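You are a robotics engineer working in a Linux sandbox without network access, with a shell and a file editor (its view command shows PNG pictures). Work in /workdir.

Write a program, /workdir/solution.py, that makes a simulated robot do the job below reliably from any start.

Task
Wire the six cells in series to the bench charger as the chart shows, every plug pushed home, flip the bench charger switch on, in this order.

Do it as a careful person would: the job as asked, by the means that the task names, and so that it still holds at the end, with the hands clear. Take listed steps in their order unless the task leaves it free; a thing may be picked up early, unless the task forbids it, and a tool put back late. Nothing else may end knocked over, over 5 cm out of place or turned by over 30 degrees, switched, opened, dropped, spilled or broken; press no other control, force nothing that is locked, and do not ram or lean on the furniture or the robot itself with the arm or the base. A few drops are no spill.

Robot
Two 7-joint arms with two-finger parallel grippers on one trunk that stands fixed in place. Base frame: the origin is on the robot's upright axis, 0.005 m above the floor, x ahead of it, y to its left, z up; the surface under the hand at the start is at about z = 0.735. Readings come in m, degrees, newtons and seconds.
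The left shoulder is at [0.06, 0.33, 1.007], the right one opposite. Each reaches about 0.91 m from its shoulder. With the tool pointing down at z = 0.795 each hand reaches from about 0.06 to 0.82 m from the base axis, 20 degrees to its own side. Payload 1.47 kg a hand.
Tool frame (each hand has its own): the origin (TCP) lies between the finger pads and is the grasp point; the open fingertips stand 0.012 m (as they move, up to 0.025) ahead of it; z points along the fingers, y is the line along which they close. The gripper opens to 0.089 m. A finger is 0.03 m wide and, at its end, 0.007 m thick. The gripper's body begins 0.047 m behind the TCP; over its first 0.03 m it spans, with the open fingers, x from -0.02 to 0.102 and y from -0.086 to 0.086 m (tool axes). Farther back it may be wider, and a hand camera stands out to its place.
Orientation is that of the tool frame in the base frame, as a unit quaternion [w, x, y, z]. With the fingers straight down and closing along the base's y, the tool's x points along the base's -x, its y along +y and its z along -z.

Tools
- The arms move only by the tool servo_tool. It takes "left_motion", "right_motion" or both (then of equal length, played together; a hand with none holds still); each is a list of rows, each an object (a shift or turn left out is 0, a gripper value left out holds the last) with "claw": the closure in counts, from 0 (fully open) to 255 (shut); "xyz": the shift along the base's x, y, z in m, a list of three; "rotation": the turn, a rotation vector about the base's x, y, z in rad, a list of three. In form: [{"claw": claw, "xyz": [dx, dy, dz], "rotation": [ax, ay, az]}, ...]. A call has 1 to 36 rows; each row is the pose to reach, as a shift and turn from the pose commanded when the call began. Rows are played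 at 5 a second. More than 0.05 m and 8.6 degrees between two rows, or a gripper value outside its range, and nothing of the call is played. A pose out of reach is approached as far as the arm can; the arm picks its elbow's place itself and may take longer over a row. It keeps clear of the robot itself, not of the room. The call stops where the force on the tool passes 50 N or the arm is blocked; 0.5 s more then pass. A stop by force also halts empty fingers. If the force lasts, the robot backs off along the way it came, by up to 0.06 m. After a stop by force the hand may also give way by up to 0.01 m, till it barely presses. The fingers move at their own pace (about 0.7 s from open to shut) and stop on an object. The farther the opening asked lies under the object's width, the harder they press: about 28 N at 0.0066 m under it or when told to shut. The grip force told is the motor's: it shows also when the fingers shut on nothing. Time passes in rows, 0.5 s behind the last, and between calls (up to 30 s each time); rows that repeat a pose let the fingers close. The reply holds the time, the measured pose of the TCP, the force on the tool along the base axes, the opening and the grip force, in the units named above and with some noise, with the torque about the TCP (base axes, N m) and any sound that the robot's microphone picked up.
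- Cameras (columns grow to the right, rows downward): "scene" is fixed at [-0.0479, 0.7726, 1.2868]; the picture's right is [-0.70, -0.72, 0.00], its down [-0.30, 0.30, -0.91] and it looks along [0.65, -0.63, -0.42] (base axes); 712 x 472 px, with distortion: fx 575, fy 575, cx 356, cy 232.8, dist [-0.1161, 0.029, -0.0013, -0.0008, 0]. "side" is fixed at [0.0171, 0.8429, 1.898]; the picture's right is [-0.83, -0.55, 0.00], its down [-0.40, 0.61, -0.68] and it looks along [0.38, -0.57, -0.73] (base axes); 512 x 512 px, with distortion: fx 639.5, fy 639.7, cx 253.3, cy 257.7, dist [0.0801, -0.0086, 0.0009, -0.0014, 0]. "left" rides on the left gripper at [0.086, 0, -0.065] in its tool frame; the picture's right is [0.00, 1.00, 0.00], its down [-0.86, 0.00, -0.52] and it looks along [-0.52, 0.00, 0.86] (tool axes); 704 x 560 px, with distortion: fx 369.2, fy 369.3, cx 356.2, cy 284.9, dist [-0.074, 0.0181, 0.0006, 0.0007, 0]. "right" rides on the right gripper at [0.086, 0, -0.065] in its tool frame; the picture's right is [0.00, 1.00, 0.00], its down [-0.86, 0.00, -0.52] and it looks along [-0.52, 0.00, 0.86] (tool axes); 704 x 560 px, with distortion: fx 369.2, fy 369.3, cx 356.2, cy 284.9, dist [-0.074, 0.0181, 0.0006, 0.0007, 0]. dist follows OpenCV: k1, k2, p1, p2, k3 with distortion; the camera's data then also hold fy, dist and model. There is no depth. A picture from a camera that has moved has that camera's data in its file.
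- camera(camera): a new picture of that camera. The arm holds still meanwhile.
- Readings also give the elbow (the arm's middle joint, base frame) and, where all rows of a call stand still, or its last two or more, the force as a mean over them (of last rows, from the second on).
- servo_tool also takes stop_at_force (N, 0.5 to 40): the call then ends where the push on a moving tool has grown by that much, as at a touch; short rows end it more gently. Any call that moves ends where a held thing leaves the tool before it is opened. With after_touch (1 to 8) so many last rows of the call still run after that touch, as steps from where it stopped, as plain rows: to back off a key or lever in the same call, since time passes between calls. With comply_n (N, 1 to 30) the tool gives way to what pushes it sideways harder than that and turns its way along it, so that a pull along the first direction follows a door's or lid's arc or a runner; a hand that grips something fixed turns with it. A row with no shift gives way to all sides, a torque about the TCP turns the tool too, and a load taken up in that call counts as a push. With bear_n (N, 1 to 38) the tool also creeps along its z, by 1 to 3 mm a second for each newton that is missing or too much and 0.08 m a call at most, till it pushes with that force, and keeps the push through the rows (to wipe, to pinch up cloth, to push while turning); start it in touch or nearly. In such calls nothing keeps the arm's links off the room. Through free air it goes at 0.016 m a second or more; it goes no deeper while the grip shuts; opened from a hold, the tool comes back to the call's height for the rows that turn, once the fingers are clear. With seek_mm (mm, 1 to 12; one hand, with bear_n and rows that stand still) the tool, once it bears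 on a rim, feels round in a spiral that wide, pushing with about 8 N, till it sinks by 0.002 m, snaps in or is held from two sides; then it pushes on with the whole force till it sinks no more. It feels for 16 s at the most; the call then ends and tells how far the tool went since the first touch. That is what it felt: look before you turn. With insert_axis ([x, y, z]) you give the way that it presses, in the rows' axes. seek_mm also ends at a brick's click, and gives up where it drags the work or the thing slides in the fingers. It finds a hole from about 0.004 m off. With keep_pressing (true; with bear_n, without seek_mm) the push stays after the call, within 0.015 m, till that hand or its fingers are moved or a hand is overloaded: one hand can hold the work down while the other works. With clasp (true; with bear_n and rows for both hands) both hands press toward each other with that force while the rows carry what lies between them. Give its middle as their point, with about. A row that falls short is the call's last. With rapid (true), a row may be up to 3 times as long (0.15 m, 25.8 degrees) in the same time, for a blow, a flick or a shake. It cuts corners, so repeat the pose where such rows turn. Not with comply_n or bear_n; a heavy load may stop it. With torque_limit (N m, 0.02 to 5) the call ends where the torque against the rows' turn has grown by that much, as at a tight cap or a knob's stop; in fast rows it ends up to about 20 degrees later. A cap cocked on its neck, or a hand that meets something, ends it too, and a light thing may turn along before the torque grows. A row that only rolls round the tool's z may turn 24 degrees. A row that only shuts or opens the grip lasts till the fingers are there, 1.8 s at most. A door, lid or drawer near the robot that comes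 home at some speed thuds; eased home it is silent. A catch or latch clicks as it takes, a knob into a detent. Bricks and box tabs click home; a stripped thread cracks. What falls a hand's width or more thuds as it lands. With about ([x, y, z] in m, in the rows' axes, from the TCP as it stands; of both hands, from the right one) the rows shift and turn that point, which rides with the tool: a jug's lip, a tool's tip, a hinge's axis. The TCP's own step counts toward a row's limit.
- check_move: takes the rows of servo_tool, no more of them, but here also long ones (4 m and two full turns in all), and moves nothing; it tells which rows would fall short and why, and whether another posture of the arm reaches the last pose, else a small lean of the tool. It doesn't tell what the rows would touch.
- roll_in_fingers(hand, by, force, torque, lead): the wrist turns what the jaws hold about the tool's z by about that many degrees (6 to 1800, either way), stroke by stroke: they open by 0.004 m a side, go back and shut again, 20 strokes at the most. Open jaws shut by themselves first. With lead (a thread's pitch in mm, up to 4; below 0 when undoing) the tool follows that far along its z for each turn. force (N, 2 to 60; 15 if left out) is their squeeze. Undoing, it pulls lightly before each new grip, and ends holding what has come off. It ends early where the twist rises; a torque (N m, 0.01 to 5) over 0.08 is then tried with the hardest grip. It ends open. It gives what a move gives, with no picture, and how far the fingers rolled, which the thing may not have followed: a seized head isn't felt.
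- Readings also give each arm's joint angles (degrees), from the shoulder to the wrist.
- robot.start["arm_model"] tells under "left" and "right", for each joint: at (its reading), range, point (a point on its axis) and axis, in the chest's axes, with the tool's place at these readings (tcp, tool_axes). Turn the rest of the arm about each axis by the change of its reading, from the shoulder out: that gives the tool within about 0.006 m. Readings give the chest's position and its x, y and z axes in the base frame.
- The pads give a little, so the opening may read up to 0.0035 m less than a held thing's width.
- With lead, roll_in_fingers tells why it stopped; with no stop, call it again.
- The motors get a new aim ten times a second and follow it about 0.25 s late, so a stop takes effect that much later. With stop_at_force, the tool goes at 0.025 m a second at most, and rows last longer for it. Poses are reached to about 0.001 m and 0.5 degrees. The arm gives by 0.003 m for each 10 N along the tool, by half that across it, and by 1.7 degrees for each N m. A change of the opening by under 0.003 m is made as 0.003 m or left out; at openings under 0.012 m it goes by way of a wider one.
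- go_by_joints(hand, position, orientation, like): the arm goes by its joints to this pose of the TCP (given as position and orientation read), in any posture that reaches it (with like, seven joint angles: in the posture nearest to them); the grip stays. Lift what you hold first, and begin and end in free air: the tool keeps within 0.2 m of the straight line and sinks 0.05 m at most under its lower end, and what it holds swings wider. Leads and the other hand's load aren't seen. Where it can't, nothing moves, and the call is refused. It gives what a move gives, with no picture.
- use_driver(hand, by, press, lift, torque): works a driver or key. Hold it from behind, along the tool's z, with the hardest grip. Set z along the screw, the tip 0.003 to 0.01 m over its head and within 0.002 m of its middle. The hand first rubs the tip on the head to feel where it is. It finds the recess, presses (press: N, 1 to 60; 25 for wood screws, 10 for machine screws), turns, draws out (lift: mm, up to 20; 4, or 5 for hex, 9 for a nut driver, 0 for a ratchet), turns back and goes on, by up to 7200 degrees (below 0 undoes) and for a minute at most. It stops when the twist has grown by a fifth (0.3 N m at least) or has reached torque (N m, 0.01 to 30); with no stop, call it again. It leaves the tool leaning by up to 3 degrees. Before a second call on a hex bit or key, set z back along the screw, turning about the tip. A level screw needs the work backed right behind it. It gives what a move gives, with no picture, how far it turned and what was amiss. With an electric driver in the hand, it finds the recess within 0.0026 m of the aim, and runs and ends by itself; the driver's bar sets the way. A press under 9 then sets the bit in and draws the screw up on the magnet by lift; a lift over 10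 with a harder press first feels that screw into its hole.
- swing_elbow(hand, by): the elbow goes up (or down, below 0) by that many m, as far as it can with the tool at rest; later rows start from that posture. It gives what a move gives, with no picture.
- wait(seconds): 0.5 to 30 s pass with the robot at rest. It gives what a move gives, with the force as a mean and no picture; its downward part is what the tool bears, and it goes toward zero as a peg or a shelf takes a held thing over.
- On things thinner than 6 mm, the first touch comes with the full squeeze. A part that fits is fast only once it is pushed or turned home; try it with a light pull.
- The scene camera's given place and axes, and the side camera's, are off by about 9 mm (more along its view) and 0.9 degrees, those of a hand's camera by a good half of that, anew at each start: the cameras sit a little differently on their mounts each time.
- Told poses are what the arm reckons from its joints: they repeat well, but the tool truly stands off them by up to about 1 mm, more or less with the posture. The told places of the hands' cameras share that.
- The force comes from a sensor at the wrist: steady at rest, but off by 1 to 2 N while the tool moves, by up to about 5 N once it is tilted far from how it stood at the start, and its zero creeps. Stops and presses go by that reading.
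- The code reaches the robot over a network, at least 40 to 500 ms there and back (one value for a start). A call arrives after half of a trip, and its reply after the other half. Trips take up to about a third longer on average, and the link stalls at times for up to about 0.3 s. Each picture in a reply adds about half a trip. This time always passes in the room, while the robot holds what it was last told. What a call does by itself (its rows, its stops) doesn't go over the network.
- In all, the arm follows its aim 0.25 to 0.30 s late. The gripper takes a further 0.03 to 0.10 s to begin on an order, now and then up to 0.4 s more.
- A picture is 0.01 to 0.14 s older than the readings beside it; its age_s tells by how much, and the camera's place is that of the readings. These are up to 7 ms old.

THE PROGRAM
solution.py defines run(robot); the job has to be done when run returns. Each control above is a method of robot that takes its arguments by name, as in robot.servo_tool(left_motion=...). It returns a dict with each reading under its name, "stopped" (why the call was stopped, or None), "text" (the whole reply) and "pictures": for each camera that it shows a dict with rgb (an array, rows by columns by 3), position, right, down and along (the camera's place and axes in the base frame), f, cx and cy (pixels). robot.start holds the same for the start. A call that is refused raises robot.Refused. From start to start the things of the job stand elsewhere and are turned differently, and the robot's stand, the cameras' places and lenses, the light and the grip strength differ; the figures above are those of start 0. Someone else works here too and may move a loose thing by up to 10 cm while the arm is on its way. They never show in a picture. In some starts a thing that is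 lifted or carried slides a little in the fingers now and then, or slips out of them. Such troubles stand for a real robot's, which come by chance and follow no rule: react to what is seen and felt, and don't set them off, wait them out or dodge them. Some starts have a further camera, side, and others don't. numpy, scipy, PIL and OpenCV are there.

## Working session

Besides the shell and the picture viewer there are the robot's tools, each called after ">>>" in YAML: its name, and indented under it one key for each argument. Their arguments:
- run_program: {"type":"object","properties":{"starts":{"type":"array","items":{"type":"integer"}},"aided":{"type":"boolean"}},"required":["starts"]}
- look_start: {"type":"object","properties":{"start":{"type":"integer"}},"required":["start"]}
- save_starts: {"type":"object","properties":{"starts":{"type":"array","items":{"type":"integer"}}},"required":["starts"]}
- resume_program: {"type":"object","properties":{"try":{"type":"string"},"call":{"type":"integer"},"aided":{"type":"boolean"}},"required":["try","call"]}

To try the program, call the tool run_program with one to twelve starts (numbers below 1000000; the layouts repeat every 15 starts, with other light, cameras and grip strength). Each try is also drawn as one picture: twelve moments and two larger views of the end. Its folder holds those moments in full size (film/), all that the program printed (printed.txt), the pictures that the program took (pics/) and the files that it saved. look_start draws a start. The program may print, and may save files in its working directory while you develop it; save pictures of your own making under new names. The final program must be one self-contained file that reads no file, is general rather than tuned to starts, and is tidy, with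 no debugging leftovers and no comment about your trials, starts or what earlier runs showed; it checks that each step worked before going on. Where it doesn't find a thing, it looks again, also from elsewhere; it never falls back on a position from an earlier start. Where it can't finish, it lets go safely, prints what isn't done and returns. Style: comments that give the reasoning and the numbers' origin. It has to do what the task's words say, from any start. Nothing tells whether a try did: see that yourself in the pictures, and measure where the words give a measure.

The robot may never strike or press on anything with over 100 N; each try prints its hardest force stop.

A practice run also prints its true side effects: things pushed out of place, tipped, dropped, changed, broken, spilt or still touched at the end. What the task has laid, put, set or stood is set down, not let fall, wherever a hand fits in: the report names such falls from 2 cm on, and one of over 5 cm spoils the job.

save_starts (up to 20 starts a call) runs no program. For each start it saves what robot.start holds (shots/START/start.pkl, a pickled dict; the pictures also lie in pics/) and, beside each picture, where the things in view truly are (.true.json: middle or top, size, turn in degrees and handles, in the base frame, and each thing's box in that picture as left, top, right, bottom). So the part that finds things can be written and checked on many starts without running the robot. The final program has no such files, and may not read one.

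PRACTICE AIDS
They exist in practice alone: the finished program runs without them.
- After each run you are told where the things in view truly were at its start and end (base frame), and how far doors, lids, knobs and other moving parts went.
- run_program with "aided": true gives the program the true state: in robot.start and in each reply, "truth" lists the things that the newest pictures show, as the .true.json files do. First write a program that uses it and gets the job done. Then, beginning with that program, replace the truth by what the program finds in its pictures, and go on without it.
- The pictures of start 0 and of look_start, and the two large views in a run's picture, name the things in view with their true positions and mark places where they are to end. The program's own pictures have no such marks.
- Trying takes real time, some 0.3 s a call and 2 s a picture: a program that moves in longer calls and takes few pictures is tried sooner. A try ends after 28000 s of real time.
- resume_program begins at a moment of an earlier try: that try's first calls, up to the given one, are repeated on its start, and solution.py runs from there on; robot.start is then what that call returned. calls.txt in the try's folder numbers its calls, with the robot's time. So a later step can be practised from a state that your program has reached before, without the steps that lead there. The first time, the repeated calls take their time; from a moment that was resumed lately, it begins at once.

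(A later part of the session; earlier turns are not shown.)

```bash
cd /workdir && cat src/a_base.py src/d_arms.py && cat build.py mb.py tr_drop.py
```

```text
"""Wire six cells in series to the bench charger, then switch the charger on.

The plugs lie flat but go in upright, and a lead's free end must not be left
to dangle over the cells. So each lead is handled with both hands:

  1. one hand lifts it off the bench by a plug, and the other plug hangs free;
  2. the other hand takes that plug in the air, in a grip fit for plugging in;
  3. the first hand lets go and takes its own plug anew in the same way;
  4. the right hand, then the left, pushes its plug home until it snaps.

Everything is found with the hand cameras, which are first calibrated on the
sockets. Lengths are in m, angles in degrees and forces in N, in the base frame
unless said otherwise.
"""
import itertools
from collections import Counter

import cv2
import numpy as np
from scipy import ndimage
from scipy.optimize import least_squares
from scipy.spatial.transform import Rotation

HANDS = ("right", "left")
OTHER = {"right": "left", "left": "right"}
X, Y, Z = np.eye(3)


class Trouble(Exception):
    """A step did not work; the caller may try it again another way."""


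class Stuck(Exception):
    """The job cannot safely go on."""


# ---------------------------------------------------------------- geometry

def unit(v):
    return v / np.linalg.norm(v, axis=-1, keepdims=True)


def turn(axis, degrees):
    return cv2.Rodrigues(unit(np.asarray(axis, float)) * np.radians(degrees))[0]


def rotvec(matrix):
    return Rotation.from_matrix(matrix).as_rotvec()


def level(heading):
    """The level unit vector of that heading (0 is ahead, 90 is left)."""
    return turn(Z, heading) @ X


def heading_of(v):
    return np.degrees(np.arctan2(v[1], v[0]))


def angle_between(a, b):
    return np.degrees(np.arccos(np.clip(unit(a) @ unit(b), -1, 1)))


def camera_over(heading, tilt):
    """Tool axes: fingers tilted from straight down toward the heading, camera on that side."""
    return turn(Z, heading) @ turn(Y, -tilt) @ np.diag([1.0, -1.0, -1.0])


def camera_under(heading, tilt):
    """The same with the camera on the near, low side, from where it sees a held plug side on."""
    return turn(Z, heading) @ turn(Y, -tilt) @ np.diag([-1.0, 1.0, -1.0])


def steeper(axes, tilt):
    """These tool axes with the fingers brought to within that tilt of straight down."""
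    excess = angle_between(axes[:, 2], -Z) - tilt
    return turn(np.cross(Z, axes[:, 2]), excess) @ axes if excess > 0 else axes


def fit_rigid(model, seen):
    """The turn about z and the shift that lay the model's points best on the seen ones."""
    a, b = model - model.mean(0), seen - seen.mean(0)
    yaw = np.degrees(np.arctan2(np.cross(a, b)[:, 2].sum(), (a[:, :2] * b[:, :2]).sum()))
    return yaw, seen.mean(0) - turn(Z, yaw) @ model.mean(0)


# ----------------------------------------------------------------- cameras

# The hand camera's right, down and along axes in the tool frame (robot's data).
CAMERA_AXES = np.array([[0, -0.856, -0.517], [1, 0, 0], [0, -0.517, 0.856]])
CAMERA_PLACE = np.array([0.086, 0, -0.065])
# Pictures are balanced so that the bench's green mat has this colour.
MAT_COLOUR = np.array([88.0, 118.0, 95.0])


class Lens:
    """What is learnt about one hand camera: how it truly sits, and its colour cast."""

    def __init__(self):
        self.told_place = CAMERA_PLACE      # of the camera in the tool frame
        self.error = np.zeros(6)            # turn and shift of the mount, in tool axes
        self.gain = np.ones(3)


class View:
    """One picture of a hand camera, with the geometry to measure in it."""

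    def __init__(self, picture, lens, opening):
        self.raw, self.lens, self.opening = picture["rgb"], lens, opening
        axes = np.array([picture["right"], picture["down"], picture["along"]]).T
        self.tool_axes = Rotation.from_matrix(axes @ CAMERA_AXES.T).as_matrix()
        self.told_position = np.array(picture["position"])
        self.focal = np.array([picture["f"], picture.get("fy", picture["f"])])
        self.centre = np.array([picture["cx"], picture["cy"]])
        self.dist = np.array(picture.get("dist", np.zeros(5)), float)

    @property
    def rgb(self):
        return self.raw * self.lens.gain.astype(np.float32)

    @property
    def tcp(self):
        return self.told_position - self.tool_axes @ self.lens.told_place

    @property
    def position(self):
        return self.told_position + self.tool_axes @ self.lens.error[3:]

    @property
    def axes(self):
        return self.tool_axes @ cv2.Rodrigues(self.lens.error[:3])[0] @ CAMERA_AXES

    def project(self, points):
        """Pixels of points; what lies behind the camera lands far outside the picture."""
        c = (np.asarray(points) - self.position) @ self.axes
        depth = np.maximum(c[..., 2], 1e-4)
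        x, y = np.clip(c[..., 0] / depth, -3, 3), np.clip(c[..., 1] / depth, -3, 3)
        k1, k2, p1, p2, k3 = self.dist
        r = x * x + y * y
        g = 1 + r * (k1 + r * (k2 + r * k3))
        bent = np.stack([x * g + 2 * p1 * x * y + p2 * (r + 2 * x * x),
                         y * g + p1 * (r + 2 * y * y) + 2 * p2 * x * y], -1)
        return bent * self.focal + self.centre

    def indices(self, points):
        """The columns and rows of the pixels nearest to where points show."""
        pixels = np.clip(np.round(self.project(points)).astype(int), 0, np.array(self.raw.shape[1::-1]) - 1)
        return pixels[..., 0], pixels[..., 1]

    def rays(self, pixels):
        bent = (np.reshape(pixels, (-1, 1, 2)) - self.centre) / self.focal
        flat = cv2.undistortPoints(bent, np.eye(3), self.dist).reshape(-1, 2)
        return unit(np.c_[flat, np.ones(len(flat))] @ self.axes.T)

    def at_height(self, pixels, z):
        rays = self.rays(pixels)
        return self.position + rays * ((z - self.position[2]) / rays[:, 2:])

    def shows(self, pixels, margin=4):
        """Whether pixels lie in the picture and clear of the camera's own fingers.

        The fingers' outline is that of their inner faces, from the fingertip's
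        corner on the camera's side back to the knuckles, which spread outward.
        """
        u, v = pixels[..., 0], pixels[..., 1]
        height, width = self.raw.shape[:2]
        free = (u > margin) & (u < width - margin) & (v > margin) & (v < height - margin)
        half, tip = self.opening / 2, fingertip(self.opening)
        for side in (1, -1):
            corners = np.array([[0.015, side * half, tip], [0.015, side * (half + 0.008), tip],
                                [-0.015, side * half, tip]])
            near, outer, far = self.project(self.tcp + corners @ self.tool_axes.T)
            inner = np.interp(v, [near[1], far[1]], [near[0], far[0]])
            below = v - near[1]
            spread = 0.8 * below + 2.0 * np.maximum(below - 110, 0)
            free &= ~((below > -margin) & (side * (u - inner) > -margin)
                      & (side * (u - outer[0]) < spread + margin))
        return free

    def flatten(self, middle, across, down, half_size, step):
        """The picture laid onto a plane: its colours, where they are valid, and the points."""
        a, b = (np.arange(-round(h / step), round(h / step) + 1) * step for h in half_size)
        points = middle + a[None, :, None] * across + b[:, None, None] * down
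        pixels = self.project(points).astype(np.float32)
        return cv2.remap(self.rgb, pixels, None, cv2.INTER_LINEAR), self.shows(pixels), points


def fingertip(opening):
    """How far the fingertips stand ahead of the TCP: they swing on an arc as they shut."""
    return np.interp(opening, [0, 0.012, 0.037, 0.06, 0.089], [0.025, 0.025, 0.0238, 0.02, 0.012])


def mat_gain(views):
    """The gains that give the mat, which fills most of a view from above, its usual colour."""
    pixels = np.concatenate([v.raw[:350:4, ::4].reshape(-1, 3) for v in views]) + 1.0
    r, g, b = pixels.T
    green = (g * g > 1.25 * r * b) & (b < 1.6 * r) & (r < 1.5 * b) & (g > 35)
    if green.mean() < 0.05:
        return np.ones(3)
    return MAT_COLOUR / np.median(pixels[green], axis=0)


def ramp(value, low, high):
    return np.clip((value - low) / (high - low), 0, 1)


def likeness(rgb, colour):
    """From 0 to 1, how much balanced pixels look like that colour, in light or shade."""
    r, g, b = (rgb[..., i] + 6 for i in range(3))      # the 6 calms the grain of dark pixels
    if colour == "blue":
        return ramp(b / g, 1.15, 1.65) * ramp(b / r, 1.2, 1.7)
    if colour == "red":
        return ramp(r / g, 1.3, 2.1) * ramp(b / g, 0.62, 0.75)
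    if colour == "orange":
        return ramp(r / g, 1.2, 1.5) * ramp(g / b, 1.3, 1.6)
    if colour == "mat":
        return ramp(g / r, 1.02, 1.12) * ramp(g / b, 1.02, 1.1) * ramp(r / g, 0.45, 0.55)
    # Black plastic is dark and colourless, whereas the mat stays green in the shade.
    brightest = np.maximum(np.maximum(r, g), b)
    spread = brightest - np.minimum(np.minimum(r, g), b)
    return ramp(-brightest, -110, -80) * ramp(0.05 * brightest - spread, -10, -5)


# -------------------------------------------------------------------- arms

FULL_OPENING = 0.089


class Arms:
    """Moves both arms to poses, each a pair of TCP and tool axes, and takes their pictures."""

    def __init__(self, robot):
        self.robot, self.reading = robot, robot.start
        self.sounds = []        # what the microphone picked up since this was last cleared
        self.strain = {hand: np.zeros(3) for hand in HANDS}     # the commanded place less the measured one
        self.model = robot.start["arm_model"]
        self.chest = np.array(robot.start["chest position"])
        self.lenses = {hand: Lens() for hand in HANDS}
        for hand, lens in self.lenses.items():
            view = View(robot.start["pictures"][hand], lens, self.opening(hand))
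            lens.told_place = (view.told_position - self.position(hand)) @ view.tool_axes

    def position(self, hand):
        return np.array(self.reading[f"{hand}_position"])

    def axes(self, hand):
        return Rotation.from_quat(np.roll(self.reading[f"{hand}_orientation"], -1)).as_matrix()

    def pose(self, hand):
        return self.position(hand), self.axes(hand)

    def force(self, hand):
        return np.array(self.reading[f"{hand}_force"])

    def opening(self, hand):
        return self.reading[f"{hand}_opening"]

    def holds_plug(self, hand):
        """A plug is 0.012 thick, and the opening may read up to 0.0035 less."""
        return 0.0085 < self.opening(hand) < 0.0135 and self.reading[f"{hand}_finger_force"] > 8

    def heard(self, sound):
        return any(sound in line for line in self.sounds)

    def shoulder(self, hand):
        return self.chest + self.model[hand]["point"][0]

    def call(self, tool, **arguments):
        reply = getattr(self.robot, tool)(**arguments)
        self.sounds += [line for line in reply["text"].splitlines() if line.startswith("heard")]
        return reply

    def look(self, hand):
        return View(self.call("camera", camera=hand)["pictures"][hand], self.lenses[hand], self.opening(hand))

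    def wait(self, seconds):
        self.reading = self.call("wait", seconds=seconds)

    def play(self, rows, **options):
        self.reading = self.call("servo_tool", **{f"{hand}_motion": rows[hand] for hand in rows}, **options)

    def grip(self, hand, opening):
        self.play({hand: [{"claw": claw(opening)}] * 2})

    def nudge(self, hand, shift, count, **options):
        """A shift of the commanded pose, in so many rows; for moves in touch with something."""
        commanded = self.position(hand) + self.strain[hand] + shift
        self.play({hand: [{"xyz": (shift * k / count).tolist()} for k in range(1, count + 1)]}, **options)
        # A stop sets the commanded pose to where the tool got.
        self.strain[hand] = np.zeros(3) if self.reading["stopped"] or not shift.any() else commanded - self.position(hand)

    def ease(self, hand):
        """The hand stays where it is, but presses no more."""
        if np.linalg.norm(self.strain[hand]) > 0.001:
            self.nudge(hand, -self.strain[hand], 3)

    def move(self, hand, position, axes=None, opening=None, pace=0.035):
        pose = (position, self.axes(hand) if axes is None else axes)
        self.follow({hand: [pose]}, {hand: opening}, pace)

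    def place(self, hand, position, axes=None):
        """A slow, exact move: what the first one leaves over is made good."""
        for _ in range(3):
            self.move(hand, position, axes, pace=0.02)
            if np.linalg.norm(self.position(hand) - position) < 0.0006:
                break

    def follow(self, paths, openings=None, pace=0.035):
        """Hands go through their lists of poses together; hands that are held up go a little way back."""
        poses = self.travel(paths, openings or {}, pace)
        stopped = self.reading["stopped"]
        if not stopped and all(self.is_at(hand, *path[-1]) for hand, path in paths.items()):
            return
        if not (stopped and "left the tool" in stopped):
            gaps = sum(np.array([rows_between(pose, self.pose(hand), pace) for pose in poses[hand]]) for hand in poses)
            self.travel({hand: poses[hand][gaps.argmin()::-1][1:4] or poses[hand][:1] for hand in poses}, {}, pace)
        raise Trouble(f"a move of the {' and '.join(paths)} hand fell short ({stopped or 'out of reach'})")

    def travel(self, paths, openings, pace):
        """Plays the paths at pace m a row at most, and returns each hand's poses row by row.

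        The speed eases in and out, so that leads swing little and the arms
        are at rest when the call returns.
        """
        paths = {hand: [self.pose(hand), *path] for hand, path in paths.items()}
        legs = np.max([[max(rows_between(a, b, pace), 0.01) for a, b in itertools.pairwise(path)]
                       for path in paths.values()], axis=0)
        marks = np.r_[0, np.cumsum(legs)]
        speeds = np.convolve(np.ones(int(np.ceil(marks[-1]))), [0.35, 0.35, 0.22, 0.08, 0])
        stages = np.interp(np.cumsum(speeds) / speeds.sum() * marks[-1], marks, range(len(marks)))
        poses = {hand: [path[0]] + [between(path, stage) for stage in stages] for hand, path in paths.items()}
        for first in range(0, len(stages), 36):
            rows = {}
            for hand in paths:
                self.strain[hand] = np.zeros(3)
                origin, *coming = poses[hand][first:first + 37]
                rows[hand] = [{"xyz": (position - origin[0]).tolist(), "rotation": rotvec(axes @ origin[1].T).tolist()}
                              for position, axes in coming]
                if openings.get(hand) is not None:
                    rows[hand][0]["claw"] = claw(openings[hand])
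            self.play(rows)
            if self.reading["stopped"]:
                break
        return poses

    def is_at(self, hand, position, axes):
        return (np.linalg.norm(self.position(hand) - position) < 0.008
                and np.linalg.norm(rotvec(axes @ self.axes(hand).T)) < np.radians(5))

    def swing(self, hand, position, axes):
        """By the joints into the posture with the elbow up, which keeps it off the wall and the other arm."""
        try:
            self.reading = self.call(
                "go_by_joints", hand=hand, position=[float(c) for c in position], like=self.posture(hand, position, axes).tolist(),
                orientation=np.roll(Rotation.from_matrix(axes).as_quat(), 1).tolist())
        except self.robot.Refused as refusal:
            raise Trouble(f"the {hand} arm could not swing: {refusal}") from refusal
        if self.reading["stopped"] or not self.is_at(hand, position, axes):
            raise Trouble(f"the {hand} arm did not finish its swing")

    def posture(self, hand, position, axes):
        """Joint angles for a pose, with the upper arm and the forearm rolled as little as may be."""
        model = self.model[hand]

        def misfit(angles):
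            turned, shifted = np.eye(3), self.chest
            for axis, point, change in zip(model["axis"], model["point"], angles - model["at"]):
                step = turn(axis, change)
                turned, shifted = turned @ step, shifted + turned @ (point - step @ point)
            return np.r_[(turned @ model["tcp"] + shifted - position) * 1000,
                         rotvec(turned @ np.transpose(model["tool_axes"]) @ axes.T) * 300,
                         angles[2] * 0.03, angles[4] * 0.01]

        low, high = np.transpose(model["range"])
        bearing = heading_of(position - 0.2 * axes[:, 2] - self.shoulder(hand)) * model["axis"][0][2]
        bend = max(60 - 1.3 * angle_between(axes[:, 2], -Z), 10)
        tries = [least_squares(misfit, [bearing, 10, 0, 110, 0, bend, roll], bounds=(low + 3, high - 3), max_nfev=60)
                 for roll in (0, -120, 120)]
        return min(tries, key=lambda solution: solution.cost).x

    def stretch(self, hand, position, axes):
        """How far the wrist is from the shoulder; 0.64 is a straight arm.

        The wrist stands 0.247 behind the TCP and 0.076 off the tool's axis (arm model).
        """
        reach = position - 0.247 * axes[:, 2] - self.shoulder(hand)
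        along = reach @ axes[:, 2]
        return np.hypot(along, np.linalg.norm(reach - along * axes[:, 2]) - 0.076)


def claw(opening):
    return int(round(255 * (1 - opening / FULL_OPENING)))


def rows_between(a, b, pace):
    """How many rows the way between two poses takes; a row may turn 8.6 degrees."""
    return max(np.linalg.norm(np.subtract(b[0], a[0])) / pace, np.degrees(np.linalg.norm(rotvec(b[1] @ a[1].T))) / 7.5)


def between(path, stage):
    """The pose at a fractional index of a list of poses."""
    k = min(int(stage), len(path) - 2)
    (a, a_axes), (b, b_axes), part = path[k], path[k + 1], stage - k
    return a + part * np.subtract(b, a), cv2.Rodrigues(part * rotvec(b_axes @ a_axes.T))[0] @ a_axes


"""build.py [final] [resume=runs/..../k0012_state.pk] [trial=file.py]"""
import sys,glob,base64,os,re
a=dict((x.split('=')+[1])[:2] for x in sys.argv[1:])
s=''.join(open(f).read() for f in sorted(glob.glob('/workdir/src/[a-y]_*.py')))
if 'final' in a:
    s=''.join(l for l in s.splitlines(True) if not l.rstrip().endswith('#dev'))
else:
    s+=open('/workdir/src/z_dev.py').read()
    r=a.get('resume')
    s+='RESUME = %r\n'%((int(os.path.basename(r)[1:5]),base64.b64encode(open(r,'rb').read()).decode()) if r else None,)
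    if 'trial' in a: s+=open(a['trial']).read()
compile(s,'solution.py','exec')
open('/workdir/solution.py','w').write(s);print(len(s.splitlines()),'lines')
"""mb.py trial.py RUN:START:CALL ...: one dev build that resumes from whichever of these moments it is started at"""
import sys,os,re,base64,subprocess
subprocess.run(['python','build.py','trial='+sys.argv[1]])
R={}
for x in sys.argv[2:]:
    r,s,c=x.split(':');d='runs/%03d_start%s'%(int(r),s)
    t=float(re.search(r'\[%s (\d+)\] CHECKPOINT'%c,open(d+'/log.txt').read())[1])
    R[t]=(int(c),base64.b64encode(open(d+'/k%04d_state.pk'%int(c),'rb').read()).decode())
print(sorted(R))
open('solution.py','a').write('''
RESUMES = %r
_run2 = run
def run(robot):
    global RESUME
    RESUME = RESUMES[min(RESUMES, key=lambda t: abs(t - robot.start["t"]))]
    _run2(robot)
'''%R)
def trial(robot):
    job = Job(robot); job.arms.sounds = []
    colour, right, left = next(l for l in LEADS if l[2] not in job.plugged)
    if len(job.grips) == 2:
        job.measure_grips(colour); job.carry_over(right)
        hand = {151: "right", 81: "left"}.get(RESUME[0], "left")
    else:
        hand = next(iter(job.grips))
    job.arms.grip(hand, 0.03); job.arms.wait(1); job.arms.grip(hand, 0)
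    job.persist(lambda: left in job.plugged, job.next_step, colour, {"right": right, "left": left})
```

```bash
cd /workdir && sed -n 238,372p src/e_job.py
```

```text
        above = self.station(OTHER[holder], colour) - out * unit(tail * [1, 1, 0]) + down * Z
        return above - axes @ grip.middle, axes

    def sight_hanging(self, hand, colour, guess, reach):
        view = self.arms.look(hand)
        keep("hang", (view, colour, guess, reach))  #dev
        # Plugs that already stand in their sockets must not be taken for it.
        standing = [self.rig.sockets[name] + Z * BODY / 2 - view.position for name in self.plugged]
        plug = next((plug for plug in hanging_plugs(view, colour, guess, reach)
                     if all(angle_between(plug.middle - view.position, sight) > 1.5 for sight in standing)), None)
        log("hanging", plug, "guess", guess)  #dev
        self.check_grips()
        return view, plug

    def await_rest(self, hand, colour, guess):
        """The hanging plug, once two pictures in a row show it in the same direction."""
        sights = []
        # Uneven pauses, lest they keep time with the swing.
        for pause in (0.5, 2.3, 2.6, 2.9, 3.2, 2.4, 2.7, 3.0, 3.3, 2.5):
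            view, plug = self.sight_hanging(hand, colour, guess, 0.1)
            sights.append(plug.middle - view.position if plug else None)
            if plug and len(sights) > 1 and sights[-2] is not None and angle_between(*sights[-2:]) < 0.6:
                return plug
            self.arms.wait(pause)
        raise Trouble(f"no {colour} plug was seen hanging at rest")

    def measure_hanging(self, hand, colour, plug):
        """The plug's exact pose: two near views 28 degrees apart tell its distance and its lean."""
        views, plugs = [], []
        for aside in (-28, 0):
            upright = Plug(plug.middle - Z * BODY / 2, Z)
            self.arms.move(hand, *self.taking_pose(hand, upright, back=0.05, aside=aside), opening=0.07)
            view, plug = self.sight_hanging(hand, colour, plug.middle, 0.04)
            if plug is None:
                raise Trouble(f"the hanging {colour} plug went out of sight")
            views.append(view)
            plugs.append(plug)
        plug = fit_plug(views, triangulate(views, plugs))
        keep("fit", (views, plugs, plug))  #dev
        log("fit", plug, "from", triangulate(views, plugs))  #dev
        if plug.score < 0.55 or plug.tail[2] < 0.5 or self.rig.clearance(plug.face) < 0.015:
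            raise Trouble(f"the hanging {colour} plug could not be measured")
        return plug

    def follow_plug(self, hand, colour, plug):
        """Where the plug that should now hang between the open fingers truly is."""
        view, seen = self.sight_hanging(hand, colour, plug.middle, 0.04)
        keep("between", (view, colour, plug))  #dev
        if seen is None:
            raise Trouble(f"the hanging {colour} plug went out of sight")
        sight, distance = unit(seen.middle - view.position), np.linalg.norm(plug.middle - view.position)
        guesses = [Plug(view.position + (distance + ahead) * sight - plug.tail * BODY / 2, plug.tail)
                   for ahead in (0, 0.008, 0.016, 0.024)]
        best = max((fit_plug([view], guess) for guess in guesses),
                   key=lambda fit: fit.score - 3 * np.linalg.norm(fit.middle - plug.middle))
        log("between", best, "moved", best.at(0.02) - plug.at(0.02))  #dev
        # One view tells the place well enough, but not the lean.
        return Plug(best.at(0.02) - 0.02 * plug.tail, plug.tail) if best.score > 0.75 else plug

    def take(self, hand, colour):
        """The hand takes the plug that hangs from the other hand, in the plugging grip."""
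        arms, holder, station = self.arms, OTHER[hand], self.station(hand, colour)
        position, axes = self.offering_pose(holder, colour)
        # Upward first, in case the free plug has fallen onto something.
        lifted = np.maximum(arms.position(holder), [-1, -1, position[2] - 0.08])
        arms.follow({holder: [(lifted, arms.axes(holder)), (position, axes)]}, pace=0.025)
        arms.swing(hand, *self.taking_pose(hand, Plug(station, Z), back=0.1, aside=-12))
        arms.grip(hand, FULL_OPENING)
        plug = self.measure_hanging(hand, colour, self.await_rest(hand, colour, station))
        # A plug that leans away by over 12 degrees would sit too slanted in the fingers,
        # so the hand then comes from the side on which it does so least.
        heading, tilt = self.facing(hand, plug.face), LEAST_TILT
        aside = min((0, -14, -28), key=lambda aside: max(plug.tail @ level(heading + aside), 0.21))
        arms.move(hand, *self.taking_pose(hand, plug, 0.035, aside), opening=0.04)
        for _ in range(3):
            arms.move(hand, *self.taking_pose(hand, plug, 0, aside, tilt), pace=0.015)
            aimed, plug = plug, self.follow_plug(hand, colour, plug)
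            if np.linalg.norm(plug.face - aimed.face) < 0.0035:
                break
            # Where the cable bulges, the gripper's back pushes it ahead. A degree of tilt frees 1.7 mm.
            pushed = max((plug.face - aimed.face) @ level(heading + aside), 0)
            tilt = angle_between(arms.axes(hand)[:, 2], -Z) + pushed / 0.0017
        arms.grip(hand, 0)
        if not arms.holds_plug(hand):
            raise Trouble(f"the fingers missed the hanging {colour} plug")
        tail = plug.within(*arms.pose(hand)).tail
        self.grips[hand] = plugging_grip(np.degrees(np.arctan2(-tail[0], -tail[2])))

    def hand_over(self, colour):
        """The hand that picked the lead up lets go, and its plug is left hanging from the other hand."""
        arms, hand, other = self.arms, self.picker, OTHER[self.picker]
        # High enough that the plug does not reach the bench. It is let go a little beside where
        # it will hang, so that it swings little, and with the fingers down, so that it falls clear.
        keeper = np.array([0.42, arms.position(other)[1], self.rig.bench + CABLE[colour] + 0.04])
        beside = keeper + {"left": [0.07, 0.15, 0], "right": [0.0, -0.16, 0]}[hand] + (0.21 - CABLE[colour]) * Z
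        axes = camera_over({"right": 35, "left": -70}[hand], 0)
        halfway = (arms.position(hand) + beside) / 2 + SIDE[hand] * 0.03 * Y
        rising = [((arms.position(other) + keeper) / 2, arms.axes(other)), (keeper, arms.axes(other))]
        arms.follow({hand: [(halfway, axes), (beside, axes)], other: rising}, pace=0.028)
        self.check_grips()
        self.let_go(hand, 0.05)
        arms.move(hand, beside + [-0.02, SIDE[hand] * 0.13, 0.04])

    def straighten(self, hand, colour):
        """The hand draws its badly held plug taut under the other hand, and leaves it hanging there.

        That takes most of the bend out of the cable. A plug that sits too slanted hung leaning
        away, so its cable is bent the other way by as much, since it springs back.
        """
        arms, other, grip = self.arms, OTHER[hand], self.grips[hand]
        upper, upper_axes = self.offering_pose(other, colour)
        heading, station = self.facing(hand, self.station(hand, colour)), self.station(hand, colour)
        axes = camera_under(heading, np.clip(slant_of(grip), LEAST_TILT, 55))
        sleeve = self.grips[other].placed(upper, upper_axes).at(0.04)
        way = turn(level(heading + 90), np.clip(slant_of(grip) - SLANT, 0, 18)) @ unit(station - sleeve)
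        lower = sleeve + (CABLE[colour] - 0.03) * way - axes @ grip.at(0.04)
        apart = SIDE[hand] * 0.04 * Y
        arms.follow({other: [(upper - apart, upper_axes), (upper, upper_axes)],
                     hand: [(lower + apart - 0.08 * way, axes), (lower, axes)]}, pace=0.028)
        arms.nudge(hand, 0.045 * way, 28, stop_at_force=3)
        log("taut", np.linalg.norm(grip.placed(*arms.pose(hand)).at(0.04) - sleeve))  #dev
        slack = station - axes @ grip.middle
        arms.move(hand, slack, axes, pace=0.015)
        self.check_grips()
        self.let_go(hand, 0.05)
        arms.move(hand, slack - 0.07 * level(heading))

    def measure_grips(self, colour):
        """Each camera sees its own plug from the front and the other's from the side, against the bare wall."""
        arms = self.arms
        right = np.array([0.42, self.rig.middle[1] - 0.02, self.rig.bench + 0.22])
        places = {"right": right, "left": right + [0.07, 0.10, 0]}
        arms.follow({hand: [(place, camera_under(self.facing(hand, place), SLANT))] for hand, place in places.items()})
        self.check_grips()
        views = {hand: arms.look(hand) for hand in HANDS}
```

```bash
cd /workdir && cat src/b_rig.py src/c_plugs.py src/z_dev.py; cat ed.py
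```

```text
# ------------------------------------------------------- cells and charger

# The sockets as the chart draws them, in a frame in the middle of the cells,
# x away from the robot and y to its left: cells 1 to 3 from right to left at
# the back, 4 to 6 from left to right in front. The cells stand 0.09 apart, and
# a cell's sockets 0.042. Plus sockets are red.
SOCKETS = {"charger+": (0.048, -0.191), "charger-": (-0.020, -0.191)}
for _cell, (_x, _y) in enumerate([(1, -1), (1, 0), (1, 1), (-1, 1), (-1, 0), (-1, -1)], 1):
    SOCKETS[f"{_cell}+"] = (0.045 * _x, 0.09 * _y - 0.021 * _x)
    SOCKETS[f"{_cell}-"] = (0.045 * _x, 0.09 * _y + 0.021 * _x)
SOCKETS = {name: np.array([x, y, 0]) for name, (x, y) in SOCKETS.items()}
ROCKER, LAMP = (-0.020, -0.252, 0.002), (0.048, -0.252, -0.004)      # on the charger, beside its sockets
SOCKET_HEIGHT = 0.096       # of the sockets' tops over the bench
BENCH_ROUGHLY = 0.74        # from the robot's data; only a first guess for the calibration


def red_sockets(view, z):
    """The pixels of the plus sockets, by name, from red patches that form the chart's pattern."""
    red = (likeness(view.rgb, "red") > 0.4).astype(np.uint8)
    spots = []
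    for outline in cv2.findContours(red, cv2.RETR_EXTERNAL, cv2.CHAIN_APPROX_NONE)[0]:
        if len(outline) > 20:
            flat = view.at_height(outline.astype(float), z)[:, :2].astype(np.float32)
            (x, y), size, _ = cv2.minAreaRect(flat * 1000)
            filled = cv2.contourArea(flat * 1000) / max(size[0] * size[1], 1)
            if 15 < min(size) and max(size) < 36 and filled > 0.7:      # a block is 20 mm square
                spots.append([x / 1000, y / 1000, z])
    spots = np.array(spots)
    names = [name for name in SOCKETS if name.endswith("+")]
    model = np.array([SOCKETS[name] for name in names])
    best, found = 0, {}
    for spot, anchor, yaw in itertools.product(spots, model, range(-30, 31, 2)):
        laid = (model - anchor) @ turn(Z, yaw).T + spot
        gaps = np.linalg.norm(laid[:, None] - spots, axis=2)
        score = np.maximum(0, 1 - (gaps.min(1) / 0.02) ** 2).sum()
        if score > best:
            best = score
            found = {name: view.project(spots[gap.argmin()])
                     for name, gap in zip(names, gaps) if gap.min() < 0.018}
    return found if len(found) >= 5 else {}


def socket_ring(view, guess, reach):
    """The pixel of a socket's metal ring (radius 3 mm) within reach of the guess, or None."""
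    step = 0.00025
    rgb, valid, points = view.flatten(guess, X, Y, (reach + 0.007,) * 2, step)
    radius = np.hypot(*np.mgrid[-28:29, -28:29]) * step
    ring = np.exp(-0.5 * ((radius - 0.003) / 0.0005) ** 2).astype(np.float32)
    # The bore is left out, as it is dark or glints depending on the light.
    counted = ((radius > 0.0024) & (radius < 0.007)).astype(np.float32)
    match = cv2.matchTemplate(np.ascontiguousarray(rgb[..., 1]), ring, cv2.TM_CCOEFF_NORMED, mask=counted)
    match = np.nan_to_num(match, posinf=0, neginf=0)
    match *= ndimage.minimum_filter(valid, 33)[28:-28, 28:-28]
    i, j = np.unravel_index(match.argmax(), match.shape)
    if match[i, j] < 0.62 or not (0 < i < match.shape[0] - 1 and 0 < j < match.shape[1] - 1):
        return None
    shift = parabola(*match[i, j - 1:j + 2]) * X + parabola(*match[i - 1:i + 2, j]) * Y
    return view.project(points[i + 28, j + 28] + shift * step)


def parabola(before, peak, after):
    """Where the top lies between three samples, in samples from the middle one."""
    return np.clip(0.5 * (after - before) / np.maximum(2 * peak - before - after, 1e-9), -0.5, 0.5)


def adjust(sightings, sockets, lenses):
    """Bundle adjustment: the sockets' places and both cameras' mount errors, in place.

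    Each view may also be off a little as a whole, as the arm is from its told pose.
    """
    names = list(sockets)
    count = len(names)

    def unpack(x):
        for k, lens in enumerate(lenses):
            lens.error = x[6 * k:6 * k + 6] * np.repeat([0.01, 0.005], 3)      # the mounts' scatter
        places = np.c_[x[13:13 + 2 * count].reshape(-1, 2), np.full(count, x[12])] / 1000
        return dict(zip(names, places)), x[13 + 2 * count:].reshape(-1, 3)

    def misfit(x):
        places, slack = unpack(x)
        parts = [x[:12], slack.ravel()]
        for (view, seen), off in zip(sightings, slack):
            points = np.array([places[name] for name in seen]) + off * 0.0004
            parts.append((view.project(points) - list(seen.values())).ravel() / 0.3)
        parts += [(places[name] - sockets[name]) / 0.05 for name in names]
        return np.concatenate(parts)

    first = np.array([sockets[name] for name in names]) * 1000
    start = np.r_[np.zeros(12), first[0, 2], first[:, :2].ravel(), np.zeros(3 * len(sightings))]
    start = least_squares(misfit, start, max_nfev=4).x
    sockets.update(unpack(least_squares(misfit, start, loss="soft_l1", max_nfev=15).x)[0])


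def calibrate(views, lenses):
    """All sockets' places from views of both hands; this also sets the lenses' errors."""
    z = BENCH_ROUGHLY + SOCKET_HEIGHT
    sightings = [(view, seen) for view in views if (seen := red_sockets(view, z))]
    if any(sum(view.lens is lens for view, _ in sightings) < 2 for lens in lenses):
        raise Trouble("the cells were not found in the pictures")
    sockets = {name: view.at_height(pixel, z)[0] for view, seen in sightings for name, pixel in seen.items()}
    adjust(sightings, sockets, lenses)
    rig = Rig(sockets)
    sockets = {name: rig.place(spot) for name, spot in SOCKETS.items()}
    for reach in (0.008, 0.003):
        sightings = []
        for view in views:
            rings = {name: socket_ring(view, place, reach) for name, place in sockets.items()}
            rings = {name: pixel for name, pixel in rings.items() if pixel is not None}
            if len(rings) >= 3:
                sightings.append((view, rings))
        adjust(sightings, sockets, lenses)
    unseen = [name for name in sockets if sum(name in seen for _, seen in sightings) < 2]
    if unseen:
        raise Trouble(f"the sockets {unseen} were not found")
    log("rings", [len(s) for _, s in sightings], "rms", [round(float(np.std([v.project(sockets[n]) - p for n, p in s.items()], axis=0).mean()), 2) for v, s in sightings])  #dev
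    return sockets


class Rig:
    """The cells and the charger as found: the sockets, and the frame of the whole group."""

    def __init__(self, sockets):
        self.sockets = sockets
        self.yaw, self.middle = fit_rigid(np.array([SOCKETS[name] for name in sockets]),
                                          np.array(list(sockets.values())))
        self.axes = turn(Z, self.yaw)
        self.bench = self.middle[2] - SOCKET_HEIGHT
        # What the hands keep off, as lowest and highest corners in this frame: the cells,
        # their wooden corner blocks, the charger, the plugs, and the room that the chart may take up.
        self.boxes = [((-0.084, -0.135, -0.1), (0.084, 0.135, 0)), ((-0.1, -0.15, -0.1), (0.1, 0.15, -0.075)),
                      ((-0.068, -0.284, -0.1), (0.083, -0.163, 0.003)), ((-0.052, -0.198, 0), (0.055, 0.118, 0.04)),
                      ((0.11, -0.4, -0.1), (0.35, 0.07, 0)), ((0.15, -0.4, 0), (0.35, 0.07, 0.17))]

    def place(self, local):
        return self.middle + np.asarray(local) @ self.axes.T

    def local(self, points):
        return (points - self.middle) @ self.axes

    def clearance(self, points):
        """How far points are from the nearest box; below 0 inside one."""
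        low, high = np.array(self.boxes).transpose(1, 0, 2)
        local = self.local(points)[..., None, :]
        return np.maximum(low - local, local - high).max(-1).min(-1)

    def hides(self, point, view):
        return self.clearance(np.linspace(point, view.position, 60)).min() < 0

    def rocker(self, view):
        """The middle of the charger's orange rocker, or None; a lead across it does not shift that."""
        rgb, valid, points = view.flatten(self.place(ROCKER), *self.axes.T[:2], (0.025, 0.02), 0.001)
        orange = self.local(points[ndimage.binary_opening(likeness(rgb, "orange") > 0.3) & valid])
        log("rocker", len(orange), len(orange) and (orange.min(0), orange.max(0)))  #dev
        if len(orange) < 100 or np.ptp(orange[:, 0]) < 0.018:
            return None
        return self.place((orange.min(0) + orange.max(0)) / 2)

    def lamp(self, view):
        """How much brighter the lamp is than the teal top around it."""
        red = view.flatten(self.place(LAMP), X, Y, (0.012, 0.012), 0.001)[0][..., 0]
        return cv2.blur(red, (3, 3)).max() - np.median(red)


# ------------------------------------------------------------------- plugs

# A plug's outline, measured in close pictures: its radius against the distance
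# from the body's face. In turn: pin, body, cone, sleeve and cable.
PROFILE = np.array([(-18, 0.7), (-15.5, 1.9), (-0.01, 1.9), (0, 6), (30, 6), (33.5, 3.6),
                    (40, 2.6), (40.01, 2.1)]).T / 1000
PIN, BODY, RADIUS = 0.018, 0.030, 0.006
ENTERED = 0.004     # a pin's pointed tip sinks up to 3 mm into a socket's mouth without finding the bore
DETENT = 0.0145     # a pin slides this far into a socket; the rest takes a firm push


class Plug:
    """A plug's pose: the middle of its body's face, and the unit vector toward its cable."""

    def __init__(self, face, tail, score=0.0):
        self.face, self.tail, self.score = np.asarray(face, float), unit(np.asarray(tail, float)), score

    def at(self, distance):
        return self.face + np.multiply.outer(distance, self.tail)

    @property
    def middle(self):
        return self.at(BODY / 2)

    def placed(self, position, axes):
        """From a tool's frame into the base frame."""
        return Plug(position + axes @ self.face, axes @ self.tail, self.score)

    def within(self, position, axes):
        """From the base frame into a tool's frame."""
        return Plug((self.face - position) @ axes, self.tail @ axes, self.score)

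    def __repr__(self):  #dev
        return f"Plug({self.face.round(4)}, {self.tail.round(3)}, {self.score:.2f})"  #dev


def stencil(angle, step):
    """Weights that sum to 1 over a plug's coloured shape and to -1 over a band around it."""
    n = round(0.033 / step)
    down, across = np.mgrid[-n:n + 1, -n:n + 1] * step
    cos, sin = np.cos(np.radians(angle)), np.sin(np.radians(angle))
    along, aside = down * cos + across * sin + BODY / 2, np.abs(across * cos - down * sin)
    outside = np.maximum(aside - np.interp(np.maximum(along, 0), *PROFILE), -along)
    # The middle counts less, since a bare cable fills that too.
    shape = ramp(-outside, 0, 0.001) * (along < 0.044) * np.where((aside < 0.002) & (along < BODY), 0.5, 1)
    band = ramp(outside, 0.0002, 0.0012) * ramp(-outside, -0.0045, -0.0035) * (along < 0.044)
    # The face and the shoulders count more, since only they fix the place along the axis.
    ends = 1 + 2 * (np.abs(along) < 0.004) + (np.abs(along - 0.032) < 0.007)
    return (ends * (shape / (ends * shape).sum() - band / (ends * band).sum())).astype(np.float32)


def plugs_on_plane(view, colour, middle, across, down, half_size, angles, step=0.001, least=0.5):
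    """What looks like a plug lying in that plane, best first; angles count from down to across."""
    rgb, valid, points = view.flatten(middle, across, down, half_size, step)
    like = likeness(rgb, colour).astype(np.float32)
    if colour == "black":
        like[~valid] = 0.3      # the fingers are black too, so they speak neither for nor against
    best, best_angle = np.zeros_like(like), np.zeros_like(like)
    for angle in angles:
        match = cv2.filter2D(like, -1, stencil(angle, step), borderType=cv2.BORDER_CONSTANT)
        best_angle[match > best] = angle
        best = np.maximum(best, match)
    peaks = (best > least) & valid & (best == ndimage.maximum_filter(best, round(0.016 / step)))
    found = []
    for point, angle, score in zip(points[peaks], np.radians(best_angle[peaks]), best[peaks]):
        tail = down * np.cos(angle) + across * np.sin(angle)
        found.append(Plug(point - tail * BODY / 2, tail, score))
    return sorted(found, key=lambda plug: -plug.score)


def hanging_plugs(view, colour, guess, reach):
    """What looks like a plug hanging within reach of the guess, best first. Its size tells how far off it is."""
    sight = (guess - view.position) * [1, 1, 0]
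    distance, across = np.linalg.norm(sight), unit(np.cross(sight, Z))
    found = []
    # Planes 12 % apart in depth: the stencil bears that much difference in size.
    for depth in np.exp(np.arange(np.log(max(distance - reach, 0.08)), np.log(distance + reach), 0.12)):
        middle = view.position + (guess - view.position) * depth / distance
        found += plugs_on_plane(view, colour, middle, across, Z, (reach + 0.03,) * 2, range(-54, 55, 6))
    near = [plug for plug in found if np.linalg.norm(plug.middle - guess) < reach + 0.015]
    return sorted(near, key=lambda plug: -plug.score)


def triangulate(views, plugs):
    """The plug that agrees with what each view found, whose depths are only rough."""
    rays = [unit(plug.middle - view.position) for view, plug in zip(views, plugs)]
    squares = [np.eye(3) - np.outer(ray, ray) for ray in rays]
    middle = np.linalg.solve(sum(squares), sum(s @ view.position for s, view in zip(squares, views)))
    tail = np.linalg.svd([np.cross(ray, plug.tail) for ray, plug in zip(rays, plugs)])[2][2]
    tail = tail * np.sign(tail @ plugs[0].tail)
    return Plug(middle - tail * BODY / 2, tail)


def outline(plug, view):
    """Points on the plug's outline as this camera sees it, and the outward normals there."""
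    eye = view.position - plug.face
    aside = unit(np.cross(plug.tail, eye))
    along = np.array([-15, -13, -11, -9, -7, -5, 1.5, 3, 4.5, 8, 13, 18, 23, 27, 31, 31.7, 32.4, 36, 38]) / 1000
    radius = np.interp(along, *PROFILE)[:, None]
    slope = (radius - np.interp(along + 1e-4, *PROFILE)[:, None]) / 1e-4
    # The body ends in its near rim where the face is turned away, else in its far rim.
    bulge = np.cross(aside, plug.tail) * np.sign(eye @ plug.tail)
    arc = np.radians([-50, -40, -30, 30, 40, 50])[:, None]
    points = [plug.at(along) + radius * aside, plug.at(along) - radius * aside,
              plug.face + RADIUS * (np.sin(arc) * aside + np.cos(arc) * bulge), [plug.at(-PIN)] * 3]
    normals = [slope * plug.tail + aside, slope * plug.tail - aside, np.tile(-plug.tail, (9, 1))]
    return np.concatenate(points), unit(np.concatenate(normals))


def edges_near(view, image, points, normals, reach):
    """For each outline point, the contrast along its normal within reach pixels of it."""
    pixels = view.project(points)
    ways = unit(view.project(points + 1e-4 * normals) - pixels)
    steps = np.arange(-reach - 1, reach + 1.1, 0.5)
    # Three lines side by side calm the grain.
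    spots = (pixels[:, None, None] + steps[:, None, None] * ways[:, None, None]
             + np.array([-1.5, 0, 1.5])[:, None] * (ways[:, ::-1] * [1, -1])[:, None, None])
    colours = cv2.remap(image, spots.reshape(len(points), -1, 2).astype(np.float32), None, cv2.INTER_LINEAR)
    colours = colours.reshape(len(points), -1, 3, 3).mean(2)
    return pixels, ways, steps[2:-2], np.linalg.norm(colours[:, 4:] - colours[:, :-4], axis=2)


def fit_plug(views, plug, holder=None):
    """The plug's pose refined so that its outline lies on edges in all views.

    With holder, the pose of the tool that has it, the plug stays midway between
    the pads, and what the fingers hide is left out. The score is the share of
    the outline that met an edge, in the worst view.
    """
    images, first = [view.rgb for view in views], plug
    sideways = np.linalg.svd(first.tail[None])[2][1:]

    def unpack(x):
        # Each view has a shift of its own (the arm's error) and a swelling (the lens's blur).
        return Plug(first.face + x[:3] * 0.02, first.tail + x[3:5] @ sideways * 0.2), x[5:].reshape(-1, 4)

    def gaps(x):
        moved, slack = unpack(x)
        return [((view.project(outline(moved, view)[0] + off[:3] * 0.0003) - edge) * way).sum(1) + off[3] * 0.4
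                for view, off, (edge, way, _, _) in zip(views, slack, matches)]

    def misfit(x):
        parts = [x] + [gap * weight / 0.6 for gap, (_, _, weight, _) in zip(gaps(x), matches)]
        if holder:
            parts.append(unpack(x)[0].within(*holder).at(np.array([0.01, BODY]))[:, 1] / 0.0004)
        return np.concatenate(parts)

    x = np.zeros(5 + 4 * len(views))
    for reach in (7, 5, 3, 2):
        plug, slack = unpack(x)
        matches = []
        for view, image, off in zip(views, images, slack):
            points, normals = outline(plug, view)
            pixels, ways, steps, contrast = edges_near(view, image, points + off[:3] * 0.0003, normals, reach)
            peaks = contrast * (contrast == ndimage.maximum_filter1d(contrast, 3, axis=1))
            best = 1 + (np.tanh(peaks / 40) * np.exp(-0.5 * (steps / reach) ** 2))[:, 1:-1].argmax(1)
            rows = np.arange(len(best))
            shift = steps[best] + 0.5 * parabola(*(contrast[rows, best + k] for k in (-1, 0, 1)))
            seen = view.shows(pixels, 2) & ~behind_fingers(points, view, holder)
            matches.append((pixels + shift[:, None] * ways, ways, ramp(peaks[rows, best], 6, 20) * seen, seen))
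        x = least_squares(misfit, x, loss="soft_l1" if reach > 3 else "cauchy", f_scale=1.5, max_nfev=8).x
    plug = unpack(x)[0]
    plug.score = min(((np.abs(gap) < 1.2) & (weight > 0.3)).sum() / max(seen.sum(), 12)
                     for gap, (_, _, weight, seen) in zip(gaps(x), matches))
    plug.debug = (matches, gaps(x), x)  #dev
    return plug


def behind_fingers(points, view, holder):
    """Which points the holding hand's fingers (0.03 wide, up to 0.014 thick) hide from the camera."""
    hidden = np.zeros(points.shape[:-1], bool)
    if holder:
        position, axes = holder
        for way in np.linspace(0, 0.03, 7):
            spot = (points + way * unit(view.position - points) - position) @ axes
            hidden |= ((np.abs(spot[..., 0]) < 0.016) & (spot[..., 2] < 0.026)
                       & (np.abs(np.abs(spot[..., 1]) - 0.013) < 0.0075))
    return hidden


def held_plug(views, colour, holder, guess):
    """The plug in the holder's fingers, in the tool frame.

    It may have slid or turned between the pads, so all poses in their midplane
    within 9 mm and 24 degrees of the guess are rated by the edges and the
    colour under their outline, and the best one is refined.
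    """
    position, axes = holder
    grid = np.arange(-9, 9.1, 0.6) / 1000
    shifts = (grid[:, None, None] * axes[:, 0] + grid[:, None] * axes[:, 2]).reshape(-1, 1, 3)
    maps = [(edge_strengths(view.rgb), likeness(view.rgb, colour)) for view in views]
    best = None
    for angle in range(-24, 25, 3):
        tail = turn(Y, angle) @ guess.tail
        plug = Plug(guess.at(0.02) - 0.02 * tail, tail).placed(position, axes)
        rating = -0.05 * ((shifts[:, 0] / 0.009) ** 2).sum(1) - 0.05 * (angle / 24) ** 2
        for view, (strengths, like) in zip(views, maps):
            points, normals = outline(plug, view)
            way = view.project(points + 1e-4 * normals) - view.project(points)
            sector = np.round(np.arctan2(way[:, 1], way[:, 0]) / np.pi * 8).astype(int) % 8
            u, v = view.indices(points + shifts)
            evidence = strengths[sector, v, u]
            u, v = view.indices(points - 0.0015 * normals + shifts)
            on_body = (points - plug.face) @ plug.tail > -0.001
            evidence = np.where(on_body, evidence * (0.5 + 0.7 * like[v, u]), evidence)
            rating += np.where(behind_fingers(points + shifts, view, holder), 0.45, evidence).mean(1)
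        if best is None or rating.max() > best.score:
            best = Plug(plug.face + shifts[rating.argmax(), 0], plug.tail, rating.max())
    return fit_plug(views, best, holder).within(position, axes)


def edge_strengths(rgb):
    """From 0 to 1, how clear an edge runs within 2 pixels, for eight directions of its normal."""
    dx, dy = (cv2.Sobel(rgb, cv2.CV_32F, *order) / 4 for order in ((1, 0), (0, 1)))
    whole = np.sqrt((dx * dx + dy * dy).sum(2))
    strengths = []
    for angle in np.arange(8) * np.pi / 8:
        aligned = np.linalg.norm(dx * np.float32(np.cos(angle)) + dy * np.float32(np.sin(angle)), axis=2)
        strength = ramp(whole, 8, 30) * ramp(aligned / (whole + 1e-6), 0.88, 0.96)
        strengths.append(cv2.GaussianBlur(cv2.dilate(strength, np.ones((3, 3))), (0, 0), 1))
    return np.array(strengths)




# ===== practice only =====
import pickle as _pk, time as _time, traceback as _tb, base64 as _b64, copy as _copy
np.set_printoptions(precision=4, suppress=True, linewidth=250, legacy="1.25")
_S = {"n": 0, "t": 0.0, "k": 0, "t0": _time.time()}
def log(*a):
    with open("log.txt", "a") as f: print("[%d %.0f]" % (_S["n"], _S["t"]), *a, file=f)
class _P(_pk.Pickler):
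    def persistent_id(self, o):
        if isinstance(o, type) and o.__name__ in ("View", "Lens", "Plug", "Rig"): return ("class", o.__name__)
        if isinstance(o, np.ndarray) and o.dtype == np.uint8 and o.ndim == 3: return ("png", cv2.imencode(".png", o)[1].tobytes())
class _U(_pk.Unpickler):
    def persistent_load(self, p):
        return globals()[p[1]] if p[0] == "class" else cv2.imdecode(np.frombuffer(p[1], np.uint8), 1)
def keep(tag, obj):
    with open("k%04d_%s.pk" % (_S["n"], tag), "wb") as f: _P(f).dump(obj)
def checkpoint(job):
    keep("state", ({k: v for k, v in vars(job).items() if k != "arms"}, {k: v for k, v in vars(job.arms).items() if k not in ("robot", "reading")}))
    log("CHECKPOINT")
class _Robot:
    def __init__(s, r): s.r = r; s.start = r.start; s.Refused = r.Refused
    def __getattr__(s, name):
        def call(**kw):
            t = _time.time()
            try: r = getattr(s.r, name)(**kw)
            except s.r.Refused as e:
                log("REFUSED", name, e); raise
            _S["n"] += 1; _S["t"] = r.get("t", _S["t"])
            hs = [h for h in HANDS if h + "_motion" in kw or kw.get("hand") == h or name == "wait"]
            opts = {k: v for k, v in kw.items() if not k.endswith("_motion") and k not in ("hand", "position", "orientation", "like")}
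            o = "  . %s %s %.0fs" % (name[:5], opts or "", _time.time() - t)
            for h in hs:
                o += " | %s %s F%s op %.4f/%.0f J%s e%s" % (h[0].upper(), r[h + "_position"], r[h + "_force"], r[h + "_opening"], r[h + "_finger_force"], np.round(r[h + "_joint angles"]).astype(int).tolist(), np.round(r[h + "_elbow"], 2).tolist())
            if r.get("stopped"): o += " STOPPED " + str(r["stopped"])
            if name == "camera": o += str([(t["centre"]) for t in r.get("truth", []) if t["centre"][2] > 0.77 and "plug" in t["name"]])
            else: o += "".join(" >> " + x[:400] for x in r["text"].split("\n") if x and not x.startswith(("left_", "right_", "chest", "t:", "stopped", "truth", "left joints", "right joints")))
            log(o.replace(", ", ","))
            return r
        return call
_run = run
def run(robot):
    try:
        if RESUME:
            import io
            _S["n"] = RESUME[0]
            def init(self, robot):
                j, a = _U(io.BytesIO(_b64.b64decode(RESUME[1]))).load()
                self.arms = Arms.__new__(Arms); vars(self.arms).update(a); self.attempts = Counter(); vars(self).update(j)
                self.arms.robot = robot; self.arms.sounds = []; self.arms.strain = {h: np.zeros(3) for h in HANDS}; self.arms.wait(0.5)
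            Job.__init__ = init
        (globals().get("trial") or _run)(_Robot(robot))
    except Exception:
        log(_tb.format_exc()); print(_tb.format_exc().strip().split("\n")[-1][-150:])
    print("calls", _S["n"], "sim", _S["t"], "real", round(_time.time() - _S["t0"]))
def sub(f,a,b):
    f='/workdir/src/'+f; s=open(f).read(); assert s.count(a)==1,(f,a,s.count(a)); open(f,'w').write(s.replace(a,b))
def between(f,a,b,new):
    f='/workdir/src/'+f; s=open(f).read(); i=s.index(a); j=s.index(b,i) if b else len(s); open(f,'w').write(s[:i]+new+s[j:])
A,B,C,D,E='a_base.py b_rig.py c_plugs.py d_arms.py e_job.py'.split()
```

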